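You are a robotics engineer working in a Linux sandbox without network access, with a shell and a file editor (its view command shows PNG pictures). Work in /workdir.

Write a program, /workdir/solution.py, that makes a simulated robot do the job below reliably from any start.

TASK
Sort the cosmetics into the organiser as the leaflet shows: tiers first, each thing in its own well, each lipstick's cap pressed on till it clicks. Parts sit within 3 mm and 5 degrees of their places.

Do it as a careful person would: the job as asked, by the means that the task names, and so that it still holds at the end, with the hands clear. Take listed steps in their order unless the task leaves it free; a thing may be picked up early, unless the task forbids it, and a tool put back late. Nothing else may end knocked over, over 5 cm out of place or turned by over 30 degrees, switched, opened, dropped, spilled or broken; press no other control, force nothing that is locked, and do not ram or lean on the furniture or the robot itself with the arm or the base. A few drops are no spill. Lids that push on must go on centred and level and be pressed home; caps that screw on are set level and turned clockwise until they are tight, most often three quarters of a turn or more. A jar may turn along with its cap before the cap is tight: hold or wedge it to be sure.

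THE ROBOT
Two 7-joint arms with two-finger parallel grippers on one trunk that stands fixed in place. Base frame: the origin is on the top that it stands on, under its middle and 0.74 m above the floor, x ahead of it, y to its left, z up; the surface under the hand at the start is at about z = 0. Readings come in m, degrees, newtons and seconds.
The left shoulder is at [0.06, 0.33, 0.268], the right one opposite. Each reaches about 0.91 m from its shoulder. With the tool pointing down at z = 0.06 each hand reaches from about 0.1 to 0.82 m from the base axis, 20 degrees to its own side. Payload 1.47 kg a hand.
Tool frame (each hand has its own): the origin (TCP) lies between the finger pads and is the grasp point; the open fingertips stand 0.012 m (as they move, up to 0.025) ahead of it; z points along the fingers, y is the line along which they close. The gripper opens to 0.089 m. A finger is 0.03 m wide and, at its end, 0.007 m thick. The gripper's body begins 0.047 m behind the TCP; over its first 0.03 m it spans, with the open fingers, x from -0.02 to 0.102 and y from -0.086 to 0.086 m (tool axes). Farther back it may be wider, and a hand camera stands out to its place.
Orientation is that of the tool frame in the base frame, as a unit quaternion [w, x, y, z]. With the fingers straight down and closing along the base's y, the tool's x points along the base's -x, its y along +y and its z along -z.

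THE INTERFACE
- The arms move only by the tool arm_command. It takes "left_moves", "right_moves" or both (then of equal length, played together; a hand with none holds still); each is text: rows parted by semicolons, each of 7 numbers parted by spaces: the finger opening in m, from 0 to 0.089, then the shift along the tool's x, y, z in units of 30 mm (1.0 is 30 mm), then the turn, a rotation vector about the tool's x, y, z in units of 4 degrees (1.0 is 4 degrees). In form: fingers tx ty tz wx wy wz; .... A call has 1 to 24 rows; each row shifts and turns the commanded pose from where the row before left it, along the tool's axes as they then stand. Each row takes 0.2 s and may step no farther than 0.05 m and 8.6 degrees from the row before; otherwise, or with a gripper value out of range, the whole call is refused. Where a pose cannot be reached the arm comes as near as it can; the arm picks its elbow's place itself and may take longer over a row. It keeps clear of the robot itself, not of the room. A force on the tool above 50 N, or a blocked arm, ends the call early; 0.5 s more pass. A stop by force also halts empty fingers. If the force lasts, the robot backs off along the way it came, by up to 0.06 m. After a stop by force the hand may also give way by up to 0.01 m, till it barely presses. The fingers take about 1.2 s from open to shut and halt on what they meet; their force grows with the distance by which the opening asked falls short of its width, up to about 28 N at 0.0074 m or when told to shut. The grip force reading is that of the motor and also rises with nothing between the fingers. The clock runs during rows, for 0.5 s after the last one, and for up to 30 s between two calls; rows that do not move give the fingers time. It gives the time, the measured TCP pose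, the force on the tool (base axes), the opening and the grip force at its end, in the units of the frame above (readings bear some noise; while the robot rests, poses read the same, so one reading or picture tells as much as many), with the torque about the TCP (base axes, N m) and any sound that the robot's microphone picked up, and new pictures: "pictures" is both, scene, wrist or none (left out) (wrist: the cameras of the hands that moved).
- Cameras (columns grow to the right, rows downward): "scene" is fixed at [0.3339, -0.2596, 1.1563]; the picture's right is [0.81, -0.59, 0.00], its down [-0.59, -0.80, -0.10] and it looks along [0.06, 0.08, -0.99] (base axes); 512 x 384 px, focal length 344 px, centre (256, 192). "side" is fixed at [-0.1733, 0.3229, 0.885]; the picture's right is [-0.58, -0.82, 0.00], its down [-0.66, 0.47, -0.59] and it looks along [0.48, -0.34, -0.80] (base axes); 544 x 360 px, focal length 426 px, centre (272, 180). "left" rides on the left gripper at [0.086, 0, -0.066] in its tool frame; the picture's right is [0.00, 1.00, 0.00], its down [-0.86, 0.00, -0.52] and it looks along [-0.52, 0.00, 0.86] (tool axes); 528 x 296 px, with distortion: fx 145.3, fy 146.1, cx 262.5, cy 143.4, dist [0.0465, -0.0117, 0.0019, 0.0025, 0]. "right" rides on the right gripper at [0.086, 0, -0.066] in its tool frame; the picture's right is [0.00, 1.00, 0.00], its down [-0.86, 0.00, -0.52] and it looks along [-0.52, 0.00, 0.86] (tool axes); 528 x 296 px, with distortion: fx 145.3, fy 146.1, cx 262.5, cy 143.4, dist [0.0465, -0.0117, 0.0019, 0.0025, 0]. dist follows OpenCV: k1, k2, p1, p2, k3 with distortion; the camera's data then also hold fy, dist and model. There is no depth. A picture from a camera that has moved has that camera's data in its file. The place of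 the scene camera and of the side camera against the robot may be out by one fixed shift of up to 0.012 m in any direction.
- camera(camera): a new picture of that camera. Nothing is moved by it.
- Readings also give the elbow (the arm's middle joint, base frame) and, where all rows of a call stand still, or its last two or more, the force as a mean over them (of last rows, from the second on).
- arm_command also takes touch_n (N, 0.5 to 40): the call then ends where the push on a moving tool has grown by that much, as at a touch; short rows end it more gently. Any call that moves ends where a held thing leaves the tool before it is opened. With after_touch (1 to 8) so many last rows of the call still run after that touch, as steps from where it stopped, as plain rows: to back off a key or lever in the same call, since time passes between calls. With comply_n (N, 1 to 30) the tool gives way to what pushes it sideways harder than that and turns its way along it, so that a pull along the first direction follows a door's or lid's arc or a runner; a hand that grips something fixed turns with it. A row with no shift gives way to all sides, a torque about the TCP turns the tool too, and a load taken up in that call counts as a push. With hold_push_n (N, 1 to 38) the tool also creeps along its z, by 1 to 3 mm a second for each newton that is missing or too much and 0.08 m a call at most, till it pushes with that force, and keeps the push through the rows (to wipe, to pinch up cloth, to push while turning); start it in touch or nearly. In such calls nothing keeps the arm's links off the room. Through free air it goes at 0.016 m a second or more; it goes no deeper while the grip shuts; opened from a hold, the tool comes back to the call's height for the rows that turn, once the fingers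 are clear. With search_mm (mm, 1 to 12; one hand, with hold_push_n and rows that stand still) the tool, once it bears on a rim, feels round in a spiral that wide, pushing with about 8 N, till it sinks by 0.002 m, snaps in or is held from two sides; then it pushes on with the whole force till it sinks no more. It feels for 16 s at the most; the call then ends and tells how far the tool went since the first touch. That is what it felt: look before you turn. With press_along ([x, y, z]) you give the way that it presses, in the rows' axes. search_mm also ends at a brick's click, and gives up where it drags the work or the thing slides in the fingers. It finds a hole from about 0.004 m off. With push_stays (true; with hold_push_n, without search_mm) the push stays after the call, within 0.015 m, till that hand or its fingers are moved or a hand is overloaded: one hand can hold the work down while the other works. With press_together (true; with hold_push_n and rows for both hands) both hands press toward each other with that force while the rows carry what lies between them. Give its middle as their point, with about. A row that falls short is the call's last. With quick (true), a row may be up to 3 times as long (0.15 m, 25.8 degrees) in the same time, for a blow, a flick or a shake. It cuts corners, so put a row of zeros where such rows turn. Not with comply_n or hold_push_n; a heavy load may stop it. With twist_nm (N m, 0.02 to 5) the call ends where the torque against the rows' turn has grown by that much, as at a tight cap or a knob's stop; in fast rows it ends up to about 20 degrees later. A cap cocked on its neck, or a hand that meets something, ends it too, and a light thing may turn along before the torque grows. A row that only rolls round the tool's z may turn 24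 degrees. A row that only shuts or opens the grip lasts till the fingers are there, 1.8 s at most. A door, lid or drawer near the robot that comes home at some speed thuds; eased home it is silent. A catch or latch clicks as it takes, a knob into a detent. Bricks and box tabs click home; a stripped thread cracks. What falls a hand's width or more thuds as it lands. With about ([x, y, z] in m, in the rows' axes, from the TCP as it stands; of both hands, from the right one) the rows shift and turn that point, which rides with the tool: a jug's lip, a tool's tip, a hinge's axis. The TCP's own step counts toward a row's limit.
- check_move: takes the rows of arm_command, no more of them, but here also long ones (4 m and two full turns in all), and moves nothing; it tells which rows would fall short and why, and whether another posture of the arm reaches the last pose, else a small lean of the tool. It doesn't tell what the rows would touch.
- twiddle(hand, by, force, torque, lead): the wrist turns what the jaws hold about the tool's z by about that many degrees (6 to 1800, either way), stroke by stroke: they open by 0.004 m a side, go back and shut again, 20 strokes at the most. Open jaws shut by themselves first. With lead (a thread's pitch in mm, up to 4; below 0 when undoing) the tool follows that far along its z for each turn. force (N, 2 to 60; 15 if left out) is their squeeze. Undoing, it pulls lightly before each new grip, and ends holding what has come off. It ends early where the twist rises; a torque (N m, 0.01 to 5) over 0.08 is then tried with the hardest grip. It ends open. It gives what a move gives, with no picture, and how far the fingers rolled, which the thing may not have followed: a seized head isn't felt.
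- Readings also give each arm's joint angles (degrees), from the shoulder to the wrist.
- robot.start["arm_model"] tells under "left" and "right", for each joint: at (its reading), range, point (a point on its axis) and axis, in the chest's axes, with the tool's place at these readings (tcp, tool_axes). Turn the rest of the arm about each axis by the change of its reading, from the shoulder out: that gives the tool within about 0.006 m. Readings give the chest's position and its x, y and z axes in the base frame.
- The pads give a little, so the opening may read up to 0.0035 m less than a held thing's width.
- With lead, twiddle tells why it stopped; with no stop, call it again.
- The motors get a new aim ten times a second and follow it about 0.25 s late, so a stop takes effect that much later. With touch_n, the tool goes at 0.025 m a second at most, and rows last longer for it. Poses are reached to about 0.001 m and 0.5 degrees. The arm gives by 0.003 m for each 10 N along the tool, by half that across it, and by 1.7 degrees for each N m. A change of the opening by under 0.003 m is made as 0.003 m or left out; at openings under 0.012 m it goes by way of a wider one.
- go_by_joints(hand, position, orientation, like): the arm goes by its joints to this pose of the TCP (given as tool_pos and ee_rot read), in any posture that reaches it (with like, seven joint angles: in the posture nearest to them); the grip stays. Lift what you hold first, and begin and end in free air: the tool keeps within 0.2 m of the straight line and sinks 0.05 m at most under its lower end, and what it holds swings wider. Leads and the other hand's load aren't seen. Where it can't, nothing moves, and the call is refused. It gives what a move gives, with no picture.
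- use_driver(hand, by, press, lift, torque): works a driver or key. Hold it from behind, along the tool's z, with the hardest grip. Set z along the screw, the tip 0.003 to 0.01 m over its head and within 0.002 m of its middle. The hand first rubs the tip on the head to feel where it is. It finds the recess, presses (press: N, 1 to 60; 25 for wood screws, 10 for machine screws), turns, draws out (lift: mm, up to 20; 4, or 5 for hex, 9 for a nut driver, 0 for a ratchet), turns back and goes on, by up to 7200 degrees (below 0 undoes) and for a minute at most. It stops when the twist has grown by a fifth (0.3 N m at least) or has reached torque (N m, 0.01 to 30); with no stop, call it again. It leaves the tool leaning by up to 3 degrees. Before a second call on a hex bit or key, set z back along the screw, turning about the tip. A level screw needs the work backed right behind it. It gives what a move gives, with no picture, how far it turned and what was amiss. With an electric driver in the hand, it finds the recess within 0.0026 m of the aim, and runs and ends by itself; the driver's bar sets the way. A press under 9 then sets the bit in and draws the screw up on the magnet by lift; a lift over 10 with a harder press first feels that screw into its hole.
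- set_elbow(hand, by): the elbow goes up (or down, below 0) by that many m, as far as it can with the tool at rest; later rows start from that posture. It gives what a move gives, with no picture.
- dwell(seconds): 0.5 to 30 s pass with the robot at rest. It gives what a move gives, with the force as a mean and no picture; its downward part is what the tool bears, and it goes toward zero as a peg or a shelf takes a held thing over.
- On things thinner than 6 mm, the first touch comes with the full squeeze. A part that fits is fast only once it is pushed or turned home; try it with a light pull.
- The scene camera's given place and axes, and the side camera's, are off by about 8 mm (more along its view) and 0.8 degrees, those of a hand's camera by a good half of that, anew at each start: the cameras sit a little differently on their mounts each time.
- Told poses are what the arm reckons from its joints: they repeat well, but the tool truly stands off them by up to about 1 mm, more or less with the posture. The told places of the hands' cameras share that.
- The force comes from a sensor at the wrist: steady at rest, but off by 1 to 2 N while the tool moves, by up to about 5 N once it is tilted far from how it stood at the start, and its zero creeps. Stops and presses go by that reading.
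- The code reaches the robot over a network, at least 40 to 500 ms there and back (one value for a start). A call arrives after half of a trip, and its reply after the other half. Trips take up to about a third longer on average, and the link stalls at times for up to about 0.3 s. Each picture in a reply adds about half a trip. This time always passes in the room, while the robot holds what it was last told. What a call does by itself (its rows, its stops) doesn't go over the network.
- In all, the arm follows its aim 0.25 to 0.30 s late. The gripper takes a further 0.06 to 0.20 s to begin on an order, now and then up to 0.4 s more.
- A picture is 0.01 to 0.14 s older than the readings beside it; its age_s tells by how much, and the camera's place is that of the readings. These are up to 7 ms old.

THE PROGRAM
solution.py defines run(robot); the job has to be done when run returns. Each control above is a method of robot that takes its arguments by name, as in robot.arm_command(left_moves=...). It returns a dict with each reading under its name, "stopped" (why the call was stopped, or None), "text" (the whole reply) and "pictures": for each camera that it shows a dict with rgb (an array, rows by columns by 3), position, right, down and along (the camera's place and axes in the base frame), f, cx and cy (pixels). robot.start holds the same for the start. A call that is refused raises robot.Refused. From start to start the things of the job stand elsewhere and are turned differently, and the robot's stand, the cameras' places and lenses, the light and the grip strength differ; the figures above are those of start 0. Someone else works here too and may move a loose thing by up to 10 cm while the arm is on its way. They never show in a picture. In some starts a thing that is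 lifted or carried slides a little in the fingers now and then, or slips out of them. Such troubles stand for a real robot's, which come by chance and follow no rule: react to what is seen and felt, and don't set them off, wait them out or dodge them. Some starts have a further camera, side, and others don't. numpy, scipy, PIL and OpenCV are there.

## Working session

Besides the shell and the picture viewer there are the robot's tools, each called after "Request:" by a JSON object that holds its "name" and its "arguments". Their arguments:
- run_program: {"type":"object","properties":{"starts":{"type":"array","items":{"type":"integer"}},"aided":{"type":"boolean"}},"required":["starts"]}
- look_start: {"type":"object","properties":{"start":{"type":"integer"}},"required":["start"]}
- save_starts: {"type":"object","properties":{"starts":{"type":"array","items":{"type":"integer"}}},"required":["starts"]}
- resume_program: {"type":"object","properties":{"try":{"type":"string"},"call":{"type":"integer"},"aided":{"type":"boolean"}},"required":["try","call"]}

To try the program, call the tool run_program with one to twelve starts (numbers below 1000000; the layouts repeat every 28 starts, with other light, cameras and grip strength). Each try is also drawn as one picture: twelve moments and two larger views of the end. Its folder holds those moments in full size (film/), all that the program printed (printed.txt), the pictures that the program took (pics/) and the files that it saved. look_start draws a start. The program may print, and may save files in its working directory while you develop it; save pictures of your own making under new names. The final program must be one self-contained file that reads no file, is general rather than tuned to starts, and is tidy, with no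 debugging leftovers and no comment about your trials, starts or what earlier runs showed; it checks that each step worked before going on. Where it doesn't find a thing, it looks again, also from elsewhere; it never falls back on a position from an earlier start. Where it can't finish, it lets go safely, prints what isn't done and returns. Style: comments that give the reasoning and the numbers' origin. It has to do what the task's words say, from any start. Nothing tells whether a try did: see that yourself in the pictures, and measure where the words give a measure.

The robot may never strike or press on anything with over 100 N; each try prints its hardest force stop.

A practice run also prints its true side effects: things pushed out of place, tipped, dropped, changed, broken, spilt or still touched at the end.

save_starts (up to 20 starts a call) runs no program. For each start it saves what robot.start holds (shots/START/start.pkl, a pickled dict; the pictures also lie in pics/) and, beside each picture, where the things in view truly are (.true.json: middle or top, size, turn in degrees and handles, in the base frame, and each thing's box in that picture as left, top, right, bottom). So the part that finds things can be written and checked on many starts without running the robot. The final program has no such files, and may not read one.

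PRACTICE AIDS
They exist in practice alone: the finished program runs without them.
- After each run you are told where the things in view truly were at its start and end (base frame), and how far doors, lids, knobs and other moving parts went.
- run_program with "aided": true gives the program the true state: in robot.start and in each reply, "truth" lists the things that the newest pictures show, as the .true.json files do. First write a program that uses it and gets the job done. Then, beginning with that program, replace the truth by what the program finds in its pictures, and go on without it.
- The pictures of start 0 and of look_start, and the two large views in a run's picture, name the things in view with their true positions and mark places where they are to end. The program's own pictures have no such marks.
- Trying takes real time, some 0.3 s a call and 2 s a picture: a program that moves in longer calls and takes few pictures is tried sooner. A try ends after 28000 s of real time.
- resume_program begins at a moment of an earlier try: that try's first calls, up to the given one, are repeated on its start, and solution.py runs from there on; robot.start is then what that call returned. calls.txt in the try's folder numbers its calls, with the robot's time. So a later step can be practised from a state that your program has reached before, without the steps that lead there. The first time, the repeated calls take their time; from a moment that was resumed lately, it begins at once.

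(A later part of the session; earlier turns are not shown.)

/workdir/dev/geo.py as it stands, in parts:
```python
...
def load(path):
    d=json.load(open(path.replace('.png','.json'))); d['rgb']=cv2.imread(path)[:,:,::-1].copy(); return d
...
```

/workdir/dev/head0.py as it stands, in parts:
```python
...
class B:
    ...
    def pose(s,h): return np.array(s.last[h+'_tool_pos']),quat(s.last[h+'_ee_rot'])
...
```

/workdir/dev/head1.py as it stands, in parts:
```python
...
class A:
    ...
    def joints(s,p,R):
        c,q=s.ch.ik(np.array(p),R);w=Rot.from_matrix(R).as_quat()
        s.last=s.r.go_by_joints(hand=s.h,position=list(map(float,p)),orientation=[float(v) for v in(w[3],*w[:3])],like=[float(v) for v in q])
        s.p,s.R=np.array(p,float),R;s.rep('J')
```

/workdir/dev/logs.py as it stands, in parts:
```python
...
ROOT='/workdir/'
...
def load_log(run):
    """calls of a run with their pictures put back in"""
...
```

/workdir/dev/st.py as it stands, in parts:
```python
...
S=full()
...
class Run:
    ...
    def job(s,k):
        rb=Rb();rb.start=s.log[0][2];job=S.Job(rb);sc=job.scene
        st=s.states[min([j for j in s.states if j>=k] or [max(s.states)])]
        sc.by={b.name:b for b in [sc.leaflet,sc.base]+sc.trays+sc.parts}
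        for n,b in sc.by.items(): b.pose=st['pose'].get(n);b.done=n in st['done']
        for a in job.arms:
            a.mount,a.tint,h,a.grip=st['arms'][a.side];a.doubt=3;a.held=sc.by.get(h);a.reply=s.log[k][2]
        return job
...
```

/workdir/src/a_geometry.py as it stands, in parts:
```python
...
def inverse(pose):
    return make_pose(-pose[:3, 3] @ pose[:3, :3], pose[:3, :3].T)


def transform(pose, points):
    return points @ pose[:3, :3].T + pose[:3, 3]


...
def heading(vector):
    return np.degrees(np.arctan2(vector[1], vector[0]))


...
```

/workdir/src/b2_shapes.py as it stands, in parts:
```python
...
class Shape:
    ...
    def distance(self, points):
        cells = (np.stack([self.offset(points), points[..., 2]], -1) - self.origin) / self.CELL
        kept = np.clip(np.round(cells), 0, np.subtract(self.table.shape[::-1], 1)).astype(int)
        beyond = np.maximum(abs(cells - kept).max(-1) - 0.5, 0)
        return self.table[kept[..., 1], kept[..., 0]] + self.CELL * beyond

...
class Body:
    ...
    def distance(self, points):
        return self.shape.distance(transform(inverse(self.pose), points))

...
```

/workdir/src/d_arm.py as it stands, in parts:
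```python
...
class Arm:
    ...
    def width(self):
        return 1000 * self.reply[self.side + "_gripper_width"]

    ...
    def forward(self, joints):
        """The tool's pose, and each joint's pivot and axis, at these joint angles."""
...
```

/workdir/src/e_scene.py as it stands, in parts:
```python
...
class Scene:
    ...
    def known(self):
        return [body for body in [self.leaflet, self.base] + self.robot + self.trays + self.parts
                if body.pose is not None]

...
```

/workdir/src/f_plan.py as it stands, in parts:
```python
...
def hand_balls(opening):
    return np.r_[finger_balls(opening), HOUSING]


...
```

```bash
cd /workdir/dev; cat > h1.py <<'EOF'
from st import *
for run,ks in (('030_start105',range(147,150)),('030_start108',[426,427,428,469,470]),('026_start52',None)):
    log=load_log(run)
    if ks is None:
        k=[int(l.split()[0]) for l in open(ROOT+'runs/%s/notes.txt'%run) if 'met something' in l][0];ks=range(k-1,k+1)
    for k in ks:
        n,kw,r=log[k];side='right' if 'right_moves' in kw else 'left'
        print(run[9:],k,side,len(kw.get(side+'_moves','').split(';')),{a:b for a,b in kw.items() if 'moves' not in a},np.round(np.multiply(r[side+'_tool_pos'],1000)),r[side+'_ft_force'],r[side+'_ft_torque'],np.round(r[side+'_joint angles']),r['clock'],r['stopped'])
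EOF
python3 h1.py; cd ../runs; for r in 026_* 030_*; do echo -n "${r:9}: "; grep "insert .* tier\|PUSH\|SEARCH" $r/notes.txt | awk '/insert/{printf " | %s %s",substr($3,1,1),$NF; t=1} /PUSH/&&$1<300{printf " P%s",$NF} /SEARCH/&&$1<300{printf " S%s",$6}' | cut -c1-200; echo; done
```

```text
105 147 right 1 {'pictures': 'wrist'} [ 201. -478.  158.] [0.2, 0.6, 0.5] [-0.07, -0.01, 0.04] [-28. -38.  -8. 160. -14.  74. -24.] 259.2 None
105 148 right 1 {} [ 201. -478.  158.] [0.0, 0.4, 0.6] [-0.05, -0.03, 0.03] [-28. -38.  -8. 160. -14.  74. -24.] 260.2 None
105 149 right 24 {'touch_n': 5.0} [ 201. -478.   65.] [-0.1, -0.1, 1.6] [-0.07, 0.0, 0.01] [-28. -23. -10. 168. -18.  52. -21.] 266.0 stopped in row 24 (right hand): the force on the tool changed by as much as was asked; the commanded pose now lies on the row's line, as far along as the tool got
108 426 right 1 {} [ 433. -198.  160.] [0.1, 0.1, 0.2] [-0.01, 0.03, 0.04] [   7.  -18.   -4.  159.   90.   42. -131.] 788.3 None
108 427 right 24 {'touch_n': 5.0} [ 433. -197.   64.] [-0.2, 0.2, 0.1] [-0.03, 0.01, 0.01] [   7.    4.   -5.  156.  108.   47. -156.] 793.7 None
108 428 right 9 {'touch_n': 5.0} [ 434. -198.   35.] [-0.5, 0.6, 1.7] [-0.18, 0.08, -0.03] [   6.   11.   -5.  154.  111.   48. -161.] 796.3 stopped in row 9 (right hand): the force on the tool changed by as much as was asked; the commanded pose now lies on the row's line, as far along as the tool got
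108 469 right 24 {'touch_n': 5.0} [ 432. -198.   65.] [-0.4, 0.0, -0.4] [0.03, -0.04, 0.01] [   7.    3.   -5.  156.  108.   46. -156.] 887.1 None
108 470 right 9 {'touch_n': 5.0} [ 433. -199.   36.] [-0.5, 0.4, 1.2] [-0.11, 0.06, -0.03] [   7.   10.   -5.  154.  112.   48. -162.] 889.6 stopped in row 9 (right hand): the force on the tool changed by as much as was asked; the commanded pose now lies on the row's line, as far along as the tool got
52 427 right 24 {'touch_n': 5.0} [ 432. -200.   66.] [-0.3, 0.4, -0.5] [0.01, -0.02, -0.03] [  10.    4.   -9.  156.  105.   48. -155.] 891.8 None
52 428 right 9 {'touch_n': 5.0} [ 433. -199.   36.] [0.1, 0.4, 0.0] [-0.04, 0.03, 0.0] [  10.   11.   -9.  154.  110.   49. -161.] 894.5 stopped in row 9 (right hand): the force on the tool changed by as much as was asked; the commanded pose now lies on the row's line, as far along as the tool got
52:  | l -.70 | m -.21 | h 1.28

53:  | l 7.0 P10.6 S1.46 | m 12.1 P11.7 S7.6 | h 11.2 P11.6 S5.7 | h .47

54:  | l 5.4 P6.1 S.62 | m 1.08 | h .39

55:  | l -.55 | m .97 | h .05

71:  | l 11.0 P-.35 S-.35 | m 10.7 P.30 S.30 | h .02

72:  | l -.01 | m 10.1 P9.8 S1.03 | h .27

73:  | l .55 | m 8.8 P10.5 S1.39 | h 9.6 P9.8 S2.72

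100:  | l 6.2 P11.6 S1.44 | m 11.2 P11.4 S11.2 | m .55 | h -.03

101:  | l 1.00 | m .32 | h .17

102:  | l 11.7 P5.3 S10.8 | l 5.1 P5.0 S.16 | m 11.8 P11.9 S7.0 | h 10.9 P10.8 S7.3

103:  | l 5.6 P10.9 S.71 | m .47 | h .07

104:  | l 6.7 P12.4 S3.9 | m .82 | h 10.4 P9.3 S.92

105:  | l 11.0 P-.15 S-.15 | m .50 | h .06

106:  | l 11.0 P9.1 S1.79 | m 6.7 P10.2 S.27 | h 11.7 P8.0 S3.5

107:  | m 10.9 P7.1 S11.1 | m -.10 | h 9.2 P7.1 S11.4 | h 10.3 P6.0 S11.2 | h 9.5 P7.3 S10.9 | h -.30

108:  | l -.35 | m .21 | h .25

109:  | l 7.1 P11.9 S1.65 | m 11.4 P8.2 S-2.33 | m .34 | h 11.2 P2.50 S2.50

110:  | l 6.1 P12.0 S2.81 | m 10.1 P8.8 S4.0 | h .18

111: 
```

```bash
cd /workdir/dev; cat > h2.py <<'EOF'
from st import *
for run,k in (('030_start108',428),('030_start108',470),('026_start52',428),('030_start105',149)):
    R=Run(run);job=R.job(k-3);r=R.log[k][2];a=job.arms[0];a.reply=r;T=a.pose()
    B=S.hand_balls(a.width());P=S.transform(T,B[:,:3])
    print(run,k,'w',round(a.width()),'z',T[:3,2].round(2),'x',T[:3,0].round(2),'floor',(P[:,2]-B[:,3]).min().round(1),B[(P[:,2]-B[:,3]).argmin()].round(0))
    for b in job.scene.known():
        d=b.distance(P)-B[:,3]
        if d.min()<40: print('   ',b.name,d.min().round(1),B[d.argmin()].round(0),P[d.argmin()].round(0))
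    print('   pivots',a.forward(a.joints())[1].round(0).tolist())
EOF
python3 h2.py; cat > h3.py <<'EOF'
from st import *
import re,glob
for run in sorted(glob.glob(ROOT+'runs/030_*')+glob.glob(ROOT+'runs/026_*')):
    L=open(run+'/notes.txt').read().splitlines();log=load_log(run.split('/')[-1])
    for i,l in enumerate(L):
        m=re.match(r'(\d+) insert (\w+) tier \[(.*?)\] (.*)',l)
        if m and float(m[4])>4:
            k=int(m[1]);r=log[k][2];side='right' if 'right_moves' in log[k][1] else 'left'
            nxt=[x for x in L[i+1:i+14] if 'PUSH' in x or 'SEARCH' in x][:2]
            k2=int(nxt[0].split()[0]);r2=log[k2][2]
            print(run[-3:],m[2][0],side[0],m[3],'|F',r2[side+'_ft_force'],'T',r2[side+'_ft_torque'],'|',' '.join(' '.join(x.split()[2:6]) for x in nxt))
EOF
python3 h3.py
```

```text
030_start108 428 w 33 z [ 0.42  0.7  -0.58] x [0.3  0.49 0.82] floor 9.8 [-12.  20.  21.   4.]
    base 27.6 [ 12. -20.  21.   4.] [ 429. -168.   33.]
    high tier 38.8 [ 12. -20.  21.   4.] [ 429. -168.   33.]
    red cap 19.8 [   0.   -0. -105.   38.] [ 390. -272.   96.]
    purple cap 5.4 [-12. -20.  21.   4.] [ 422. -179.   14.]
   pivots [[60.0, -330.0, 268.0], [60.0, -330.0, 268.0], [114.0, -324.0, 556.0], [166.0, -323.0, 546.0], [332.0, -323.0, 237.0], [332.0, -323.0, 237.0], [371.0, -303.0, 122.0]]
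030_start108 470 w 32 z [ 0.42  0.7  -0.58] x [0.3  0.5  0.82] floor 10.2 [-12. -20.  21.   4.]
    base 27.7 [ 12. -20.  21.   4.] [ 429. -168.   33.]
    high tier 38.9 [ 12. -20.  21.   4.] [ 429. -168.   33.]
    red cap 20.0 [   0.   -0. -105.   38.] [ 389. -272.   96.]
    purple cap 4.9 [-12. -20.  21.   4.] [ 422. -180.   14.]
   pivots [[60.0, -330.0, 268.0], [60.0, -330.0, 268.0], [113.0, -324.0, 556.0], [165.0, -322.0, 547.0], [331.0, -323.0, 237.0], [331.0, -323.0, 237.0], [370.0, -303.0, 122.0]]
026_start52 428 w 32 z [ 0.41  0.7  -0.58] x [0.29 0.51 0.81] floor 10.6 [-12. -20.  21.   4.]
    base 27.7 [ 12. -20.  21.   4.] [ 428. -169.   34.]
    high tier 38.9 [ 12. -20.  21.   4.] [ 428. -169.   34.]
    red cap 21.0 [   0.   -0. -105.   38.] [ 390. -273.   97.]
    purple cap 5.9 [-12. -20.  21.   4.] [ 421. -181.   14.]
   pivots [[60.0, -330.0, 268.0], [60.0, -330.0, 268.0], [113.0, -320.0, 556.0], [165.0, -320.0, 546.0], [332.0, -324.0, 238.0], [332.0, -324.0, 238.0], [372.0, -305.0, 123.0]]
030_start105 149 w 58 z [-0.31  0.02 -0.95] x [ 0.95 -0.06 -0.31] floor 40.8 [12. 32. 18.  4.]
    middle tier 6.3 [ 12. -32.  18.   4.] [ 208. -446.   44.]
   pivots [[60.0, -330.0, 268.0], [60.0, -330.0, 268.0], [-41.0, -275.0, 538.0], [-4.0, -306.0, 558.0], [212.0, -451.0, 322.0], [212.0, -451.0, 322.0], [247.0, -480.0, 207.0]]
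t53 l r -.15 -.28 5.8 |F [-1.5, -5.1, 7.8] T [-0.22, -0.03, 0.08] | [.33 .49 5.7] 10.6 [.16 -.86 -.31] 1.46
t53 m r .12 -.31 11.5 |F [-3.3, -1.8, 6.0] T [0.12, 0.1, 0.13] | [.55 -.14 11.4] 11.7 [-1.50 2.00 .41] 7.6
t53 h r .22 -.10 11.0 |F [-2.3, -1.3, 3.5] T [0.05, 0.11, 0.02] | [.39 .10 11.0] 11.6 [-.64 -2.00 5.1] 5.7
t54 l r -.16 -.57 5.2 |F [-2.7, -2.0, 7.2] T [-0.34, -0.12, 0.02] | [.29 1.93 .30] 6.1 [-.25 .53 .40] .62
t71 l r .37 -.28 10.8 |F [-1.3, -0.6, 3.5] T [0.05, 0.24, -0.05] | [.08 -.12 -.53] -.35 [.08 -.12 -.53] -.35
t71 m r .14 .23 10.4 |F [-4.2, -0.7, 6.1] T [-0.01, 0.05, 0.03] | [.42 .12 -.52] .30 [.42 .12 -.52] .30
t72 m r -.45 -.31 8.7 |F [-2.0, -1.1, 3.6] T [-0.16, -0.08, 0.0] | [-.14 .33 5.8] 9.8 [-.62 -1.25 -.04] 1.03
t73 m r .12 -.26 8.0 |F [-2.7, -1.9, 5.4] T [-0.18, -0.02, -0.14] | [-.37 1.93 6.2] 10.5 [-1.17 -1.76 .06] 1.39
t73 h r .08 -.02 8.3 |F [-1.7, -1.7, 5.6] T [-0.05, 0.28, 0.05] | [.63 2.17 6.1] 9.8 [1.58 -2.32 -.64] 2.72
100 l l -.17 .08 5.7 |F [-0.7, 2.2, 5.2] T [-0.06, 0.08, -0.05] | [-.28 .90 5.7] 11.6 [-1.18 -.75 -.63] 1.44
100 m r -.04 -.05 10.8 |F [-2.7, -1.9, 4.6] T [-0.07, 0.02, -0.05] | [.35 .30 11.0] 11.4 [-.25 .32 5.5] 11.2
102 l r .27 .41 10.8 |F [-3.5, -2.5, 7.1] T [0.18, 0.07, -0.07] | [-.02 -.24 5.2] 5.3 [.05 .60 5.1] 10.8
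102 l r -.26 -.36 5.0 |F [-4.3, -0.9, 6.3] T [-0.01, 0.0, 0.1] | [-.03 .85 -.19] 5.0 [-.12 -.06 -.27] .16
102 m r .17 .70 11.1 |F [-3.6, -1.8, 5.1] T [0.26, 0.13, 0.0] | [.71 .76 10.7] 11.9 [-.72 1.63 -.69] 7.0
102 h r .54 .14 10.8 |F [-2.4, -0.6, 2.2] T [-0.27, 0.02, -0.16] | [.64 .11 10.6] 10.8 [-.76 -3.8 -.53] 7.3
103 l l .26 -.78 5.3 |F [-1.4, 0.2, 5.7] T [-0.1, 0.05, 0.02] | [-.23 -.31 5.3] 10.9 [-.53 -.49 -.28] .71
104 l l -.29 .39 5.8 |F [-1.6, 3.2, 7.5] T [0.06, 0.23, 0.04] | [-.72 .93 6.1] 12.4 [-.64 -1.45 .16] 3.9
104 h r .17 -.07 9.5 |F [-1.4, -2.3, 3.8] T [-0.08, 0.06, 0.01] | [.49 1.62 6.0] 9.3 [.70 -1.13 -.42] .92
105 l r .23 .02 10.8 |F [-0.6, -1.6, 4.2] T [-0.09, 0.29, -0.09] | [.30 .18 -.24] -.15 [.30 .18 -.24] -.15
106 l r -.12 -.30 10.4 |F [-4.9, -2.0, 8.2] T [0.2, -0.03, 0.03] | [-.01 .98 5.8] 9.1 [.41 -1.71 -.59] 1.79
106 m r -.05 -.35 5.6 |F [-0.8, -1.4, 3.1] T [-0.04, 0.14, -0.05] | [.48 .59 5.5] 10.2 [.32 -.74 -.25] .27
106 h r .14 .27 10.9 |F [1.6, -2.4, 2.1] T [0.18, 0.13, 0.0] | [.12 .66 6.0] 8.0 [.10 -3.6 .02] 3.5
107 m r .38 -.36 9.8 |F [-3.1, 4.0, 5.8] T [-0.18, -0.03, -0.15] | [.62 .49 5.1] 7.1 [.80 -.43 5.0] 11.1
107 h r .00 -.05 8.2 |F [-2.8, 3.1, 4.4] T [0.21, 0.05, 0.0] | [.33 .45 4.8] 7.1 [.35 -1.04 4.9] 11.4
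107 h r -.13 -.50 9.0 |F [-2.1, 7.0, 3.2] T [0.18, 0.0, 0.0] | [-.21 1.33 4.8] 6.0 [-.00 -.67 5.0] 11.2
107 h r -.40 -.30 9.1 |F [-0.4, 6.3, 4.5] T [-0.12, -0.03, -0.08] | [-.28 .34 5.1] 7.3 [-.08 -1.15 4.9] 10.9
109 l r -.17 -.12 6.5 |F [0.7, -3.6, 5.6] T [-0.19, 0.08, 0.0] | [-.12 1.10 6.0] 11.9 [-.37 -.90 -.22] 1.65
109 m r .37 -.29 11.3 |F [0.0, 0.4, -2.1] T [-0.07, 0.05, 0.04] | [-.42 -.63 8.1] 8.2 [-8.3 -4.1 -3.2] -2.33
109 h r -.12 .53 10.9 |F [0.3, 0.3, -3.2] T [-0.02, -0.05, -0.06] | [-.24 -.16 2.50] 2.50 [-.24 -.16 2.50] 2.50
110 l r .28 -.26 5.5 |F [-2.1, -4.0, 6.3] T [0.17, 0.03, 0.13] | [.32 1.51 5.6] 12.0 [.56 -.20 -.83] 2.81
110 m r -.46 -.64 9.5 |F [-2.8, -1.9, 5.6] T [-0.02, -0.02, -0.14] | [-.36 1.12 6.0] 8.8 [-.88 -3.2 -.70] 4.0
```

```bash
cd /workdir/dev; cat > h3.py <<'EOF'
from st import *
import re,glob
R=Run('030_start108');job=R.job(425);a=job.arms[0];a.reply=R.log[428][2];c=job.scene.by['red cap']
print('cap top',S.transform(c.pose,np.array([0,0,42.])).round(0),'in tool',S.transform(S.inverse(a.pose())@c.pose,np.array([0,0,42.])).round(0))
for run in sorted(glob.glob(ROOT+'runs/030_*')+glob.glob(ROOT+'runs/026_*')):
    L=open(run+'/notes.txt').read().splitlines();log=load_log(run.split('/')[-1]);St=pickle.load(open(run+'/states.pkl','rb'))
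    for i,l in enumerate(L):
        m=re.match(r'(\d+) insert (\w+) tier \[(.*?)\] (.*)',l)
        if m:
            k=int(m[1]);name=m[2]+' tier';side='right' if 'right_moves' in log[k][1] else 'left'
            def at(k):
                s=St[k];P=s['pose'][name];T=P@S.inverse(s['arms'][side][3]) if s['arms'][side][2] else None;return P,T,s['pose']['base']
            P,T,B=at(k);sg=np.sign(T[:3,0]@B[:3,0]);out=[]
            ks=[int(x.split()[0]) for x in L[i:i+14] if ' insert ' in x or 'PUSH' in x or 'SEARCH' in x][:3] if float(m[4])>4 else [k]
            for kk in ks:
                P,T2,_=at(kk);r=log[kk][2]
                out.append('%5.1f/%5.1f'%(125*sg*np.sign(P[:3,0]@B[:3,0])*P[2,0],P[2,3]-10))
            r=log[k][2];F=np.array(r[side+'_ft_force']);Q=np.array(r[side+'_ft_torque'])
            print(run[-3:],m[2][0],side[0],'cam%+d'%sg,'lean%3.0f'%np.degrees(np.arcsin(T[2,0])),'gx%4.0f'%(S.inverse(at(k)[0])@T)[0,3],' '.join(out))
EOF
python3 h3.py
```

```text
cap top [ 381. -300.   42.] in tool [-60.   7. -97.]
t52 l l cam-1 lean  0 gx  -0   0.2/ -0.9
t52 m l cam+1 lean  0 gx   0  -0.3/ -0.5
t52 h r cam-1 lean -0 gx   0  -0.7/  0.6
t53 l r cam+1 lean -0 gx  -0  -1.2/  5.8  -4.9/  5.7  -1.7/ -0.3
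t53 m r cam+1 lean  0 gx  -0   0.5/ 11.5   0.2/ 11.4  -7.2/  0.4
t53 h r cam+1 lean  0 gx  -1  -0.3/ 11.0  -0.6/ 11.0  -0.6/  5.1
t53 h r cam+1 lean  3 gx  -2   0.0/  0.4
t54 l r cam-1 lean-18 gx  -8  -0.1/  5.2   5.9/  0.3   0.2/  0.4
t54 m r cam+1 lean  0 gx  -0  -0.1/  0.8
t54 h r cam+1 lean  0 gx   0  -0.2/  0.2
t55 l l cam+1 lean  0 gx   0  -0.0/ -0.6
t55 m r cam+1 lean  0 gx  -0   0.7/  0.3
t55 h r cam+1 lean  0 gx  -0  -0.0/ -0.0
t71 l r cam+1 lean  0 gx   0  -0.2/ 10.8   0.2/ -0.5   0.2/ -0.5
t71 m r cam+1 lean -0 gx   1  -0.4/ 10.4  -0.8/ -0.5  -0.8/ -0.5
t71 h r cam-1 lean -0 gx  -0  -0.3/ -0.3
t72 l r cam+1 lean  0 gx  -1  -0.1/ -0.1
t72 m r cam+1 lean -1 gx  -0  -1.5/  8.7  -4.1/  5.8   1.1/ -0.0
t72 h r cam+1 lean -0 gx   1  -0.1/  0.1
t73 l r cam+1 lean  0 gx  -0   0.0/  0.5
t73 m r cam+1 lean -0 gx   0  -0.8/  8.0  -4.3/  6.2   1.3/  0.1
t73 h r cam-1 lean  1 gx  -0   1.3/  8.3   3.7/  6.1  -3.2/ -0.6
100 l l cam+1 lean  0 gx  -0  -0.5/  5.7  -6.0/  5.7  -2.1/ -0.6
100 m r cam+1 lean  0 gx  -0   0.4/ 10.8  -0.4/ 11.0  -5.7/  5.5
100 m r cam+1 lean  0 gx  -0  -0.0/  0.5
100 h r cam+1 lean -0 gx  -0  -0.2/ -0.2
101 l r cam+1 lean -0 gx   1  -0.4/  0.5
101 m r cam+1 lean  0 gx  -0  -0.2/  0.2
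101 h r cam-1 lean  0 gx  -0  -0.1/  0.1
102 l r cam+1 lean -0 gx   1  -0.9/ 10.8  -0.1/  5.2  -5.7/  5.1
102 l r cam+1 lean  3 gx  -1   0.0/  5.0  -5.2/ -0.2  -0.4/ -0.3
102 m r cam+1 lean -0 gx  -1  -0.7/ 11.1  -1.1/ 10.7  -7.7/ -0.7
102 h r cam+1 lean  0 gx  -0  -0.1/ 10.8  -0.2/ 10.6   7.8/ -0.5
103 l l cam+1 lean -0 gx  -1  -0.3/  5.3  -5.6/  5.3  -1.0/ -0.3
103 m r cam+1 lean -0 gx  -0  -0.4/  0.1
103 h r cam+1 lean  0 gx  -0  -0.3/ -0.2
104 l l cam+1 lean -0 gx  -1  -0.8/  5.8  -6.3/  6.1  -3.7/  0.2
104 m r cam-1 lean-18 gx  -8   0.2/  0.7
104 h r cam-1 lean  1 gx   0   0.8/  9.5   3.3/  6.0   1.3/ -0.4
105 l r cam+1 lean  0 gx -31   0.2/ 10.8   0.0/ -0.2   0.0/ -0.2
105 m r cam+1 lean -0 gx  -1  -0.3/  0.2
105 h r cam-1 lean  0 gx   1   0.1/ -0.1
106 l r cam+1 lean -0 gx   1  -0.6/ 10.4  -3.3/  5.8   2.4/ -0.6
106 m r cam-1 lean  1 gx  -0   1.1/  5.6   4.8/  5.5  -0.5/ -0.2
106 h r cam+1 lean  0 gx  -0  -0.8/ 10.9  -2.0/  6.0   3.4/  0.0
107 m r cam-1 lean  0 gx  -0  -1.0/  9.8  -2.0/  5.1  -6.2/  5.0
107 m r cam-1 lean  4 gx   1  -0.3/ -0.4
107 h r cam-1 lean -0 gx   0  -1.0/  8.2  -2.2/  4.8  -6.4/  4.9
107 h r cam-1 lean  3 gx   2  -1.3/  9.0  -1.2/  4.8  -6.2/  5.0
107 h r cam-1 lean  6 gx   3  -0.5/  9.1  -2.2/  5.1  -6.0/  4.9
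107 h r cam+1 lean  0 gx  -0   0.1/ -0.4
108 l l cam-1 lean -0 gx  -1  -0.3/ -0.6
108 m l cam+1 lean  0 gx  -1  -0.3/ -0.1
108 h r cam-1 lean -0 gx  -1  -0.0/  0.2
109 l r cam+1 lean -0 gx   0  -0.6/  6.5  -5.9/  6.0  -1.9/ -0.2
109 m r cam+1 lean  0 gx  -0  -0.1/ 11.3  -0.1/  8.1  -0.6/ -3.2
109 m l cam+1 lean  0 gx  -1   0.3/  0.1
109 h r cam+1 lean  0 gx  -0  -0.3/ 10.9   0.0/  2.5   0.0/  2.5
110 l r cam-1 lean-18 gx  -7   0.5/  5.5   6.4/  5.6   3.6/ -0.8
110 m r cam+1 lean-18 gx   6  -0.6/  9.5  -2.8/  6.0   4.7/ -0.7
110 h r cam+1 lean  0 gx   0  -0.3/ -0.1
```

```bash
cd /workdir/dev; cat > h4.py <<'EOF'
from st import *
import re,glob
first=True
for run in sorted(glob.glob(ROOT+'runs/02[789]_*')):
    L=open(run+'/notes.txt').read().splitlines();log=load_log(run.split('/')[-1]);St=pickle.load(open(run+'/states.pkl','rb'))
    for i,l in enumerate(L):
        m=re.match(r'(\d+) insert (\w+) tier \[(.*?)\] (.*)',l)
        if m:
            name=m[2]+' tier';k=max(j for j in range(int(m[1])) if isinstance(log[j][2],dict) and log[j][2].get('pictures'))
            tr=log[k][2].get('truth',[])
            if first: print([t['name'] for t in tr],tr[0]);first=False
            t=[t for t in tr if name in t['name']]
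            if not t or k not in St: continue
            s=St[k];P=s['pose'][name];B=s['pose']['base'];c=P[:3,3]+P[:3,2]*{'l':12.5,'m':20,'h':27.5}[name[0]]
            fin=[t for j in range(len(log)) if isinstance(log[j][2],dict) for t in log[j][2].get('truth',[]) if name in t['name']][-1]
            print(run[-11:],name[0],'est-true',(c-1000*np.array(t[0]['centre'])).round(1),'base',B[:2,3].round(1),round(S.heading(B[:3,0]),2),'true now',np.round(1000*np.array(t[0]['centre'][:2]),1),'fin',np.round(1000*np.array(fin['centre'][:2]),1),m[4])
EOF
python3 h4.py | cut -c1-330
```

```text
['low tier', 'lipstick', 'lipstick', 'lipstick', 'glitter pot', 'hair wax pot', 'middle tier', 'cologne bottle', 'primer bottle', 'foundation bottle', 'cleansing milk bottle', 'high tier', 'hand cream tube', 'aloe gel bottle', 'mascara', 'blusher brush'] {'name': 'low tier', 'centre': [0.277, -0.06, 0.044], 'size': [0.25, 0.046,
027_start47 l est-true [ 0.2  0.1 -0.7] base [327.2 -59.8] -90.07 true now [277. -60.] fin [277. -59.] -.58
027_start47 m est-true [-0.2  0.1  0.4] base [328.  -59.3] -90.02 true now [328. -59.] fin [328. -60.] 9.0
027_start47 h est-true [ 0.2 -0.3 -0.4] base [328.  -59.2] -90.09 true now [379. -59.] fin [379. -59.] .68
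027_start50 l est-true [-0.5 -0.  -0.2] base [ 327.4 -259.8] -90.08 true now [ 278. -260.] fin [ 277. -260.] -.18
027_start50 m est-true [-0.6 -1.2  0.4] base [ 328.1 -260.1] -90.03 true now [ 329. -259.] fin [ 328. -260.] 11.6
027_start50 h est-true [ 0.3  0.  -0.1] base [ 328.  -260.1] -90.03 true now [ 378. -260.] fin [ 379. -260.] -.02
027_start54 l est-true [-0.5 -0.2  0. ] base [ 327.1 -160. ] -90.15 true now [ 277. -160.] fin [ 277. -160.] -.12
027_start54 m est-true [-0.1 -0.5  0.4] base [ 327.8 -160.2] -90.08 true now [ 328. -160.] fin [ 329. -160.] .36
027_start54 h est-true [-0.7 -0.5  0.3] base [ 327.7 -159.8] -90.05 true now [ 380. -160.] fin [ 379. -160.] -.09
027_start73 l est-true [ 0.5  0.7 -0.4] base [ 327.6 -109.3] -90.08 true now [ 277. -110.] fin [ 278. -111.] .94
027_start73 m est-true [0.2 0.2 0.7] base [ 328.5 -109.1] -90.11 true now [ 328. -110.] fin [ 329. -110.] 11.2
028_start50 l est-true [-0.5 -0.1 -0.5] base [ 327.6 -259.9] -90.11 true now [ 278. -260.] fin [ 277. -260.] 10.7
028_start50 l est-true [-0.6 -0.1 -0. ] base [ 327.8 -259.9] -90.09 true now [ 277. -260.] fin [ 277. -260.] 2.94
028_start50 m est-true [ 0.5 -0.   0.2] base [ 328.1 -260. ] -89.97 true now [ 327. -259.] fin [ 328. -260.] .75
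028_start50 h est-true [ 0.2  0.1 -1. ] base [ 328.  -259.9] -89.97 true now [ 378. -260.] fin [ 379. -260.] -.28
028_start57 l est-true [0.3 0.  0.3] base [327.9 -59.7] -90.07 true now [277. -60.] fin [276. -59.] .68
028_start57 m est-true [ 0.2 -0.  -0.5] base [328.1 -59.4] -90.12 true now [327. -59.] fin [328. -59.] .13
028_start57 h est-true [ 0.9 -1.  -0.6] base [328.2 -59.1] -90.07 true now [378. -58.] fin [378. -59.] 6.7
028_start58 l est-true [ 0.3 -0.  -0.6] base [ 327.9 -259.9] -90.11 true now [ 278. -260.] fin [ 277. -259.] -.03
028_start58 m est-true [-0.  -0.4  0.1] base [ 328.6 -259.9] -90.01 true now [ 329. -259.] fin [ 329. -260.] -.23
028_start58 h est-true [ 0.3 -0.4 -0.7] base [ 328.3 -259.7] -90.0 true now [ 379. -259.] fin [ 379. -260.] -.32
028_start59 l est-true [ 0.5 -0.2 -0.2] base [ 327.8 -159.7] -90.05 true now [ 278. -159.] fin [ 277. -160.] .57
028_start59 m est-true [-0.2 -0.1  0.3] base [ 328.4 -159.6] -90.09 true now [ 329. -159.] fin [ 328. -160.] 7.0
028_start59 h est-true [ 0.4 -0.5 -0.4] base [ 328.3 -159.7] -90.08 true now [ 379. -160.] fin [ 379. -159.] .38
028_start60 l est-true [-0.3 -1.  -0.6] base [ 328.1 -260.5] -90.13 true now [ 278. -260.] fin [ 277. -260.] .03
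028_start60 m est-true [-0.1 -0.4 -0.2] base [ 328.4 -260.4] -90.0 true now [ 329. -260.] fin [ 329. -260.] 10.5
028_start61 l est-true [ 0.  -0.  -0.1] base [327.6 -10.1] -90.15 true now [277. -10.] fin [277.  -9.] .19
028_start61 h est-true [-1.1 -0.6 -0. ] base [328.   -9.9] -90.11 true now [380.  -9.] fin [379. -10.] .08
029_start47 l est-true [-0.5 -0.6 -0.8] base [327.4 -60. ] -90.1 true now [278. -59.] fin [277. -60.] -.29
029_start47 m est-true [-0.1  0.3 -0.1] base [328.  -59.6] -90.01 true now [328. -60.] fin [328. -59.] .61
029_start47 h est-true [ 0.2  0.5 -0. ] base [328.1 -60. ] -90.05 true now [379. -61.] fin [379. -59.] .58
029_start57 l est-true [-0.   0.   0.1] base [327.9 -59.5] -90.08 true now [278. -60.] fin [277. -59.] 6.1
029_start57 m est-true [-0.2 -0.3  0. ] base [328.2 -59.3] -90.07 true now [328. -58.] fin [328. -60.] .42
029_start57 h est-true [0.4 0.3 0.6] base [328.2 -59.3] -90.06 true now [379. -59.] fin [379. -60.] 11.2
029_start57 h est-true [0.6 0.3 0.7] base [328.2 -59.3] -90.06 true now [378. -58.] fin [379. -60.] .73
029_start58 l est-true [ 0.2 -0.4 -0.1] base [ 328.1 -260. ] -90.02 true now [ 278. -260.] fin [ 277. -260.] 11.4
029_start58 m est-true [ 0.4 -0.2 -0. ] base [ 328.4 -260.2] -90.05 true now [ 328. -260.] fin [ 328. -260.] .25
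029_start58 h est-true [ 0.5 -0.2 -0.4] base [ 328.3 -260. ] -90.02 true now [ 378. -260.] fin [ 379. -260.] -.35
029_start61 l est-true [ 0.  -0.2  0.2] base [327.9  -9.9] -90.16 true now [277. -10.] fin [277. -10.] .07
029_start61 m est-true [-1.  -0.4  0.8] base [328.1 -10. ] -90.2 true now [329.  -9.] fin [329. -10.] 11.9
029_start61 h est-true [-0.5 -0.2  0.2] base [327.9  -9.8] -90.3 true now [379. -10.] fin [380. -10.] 10.3
```

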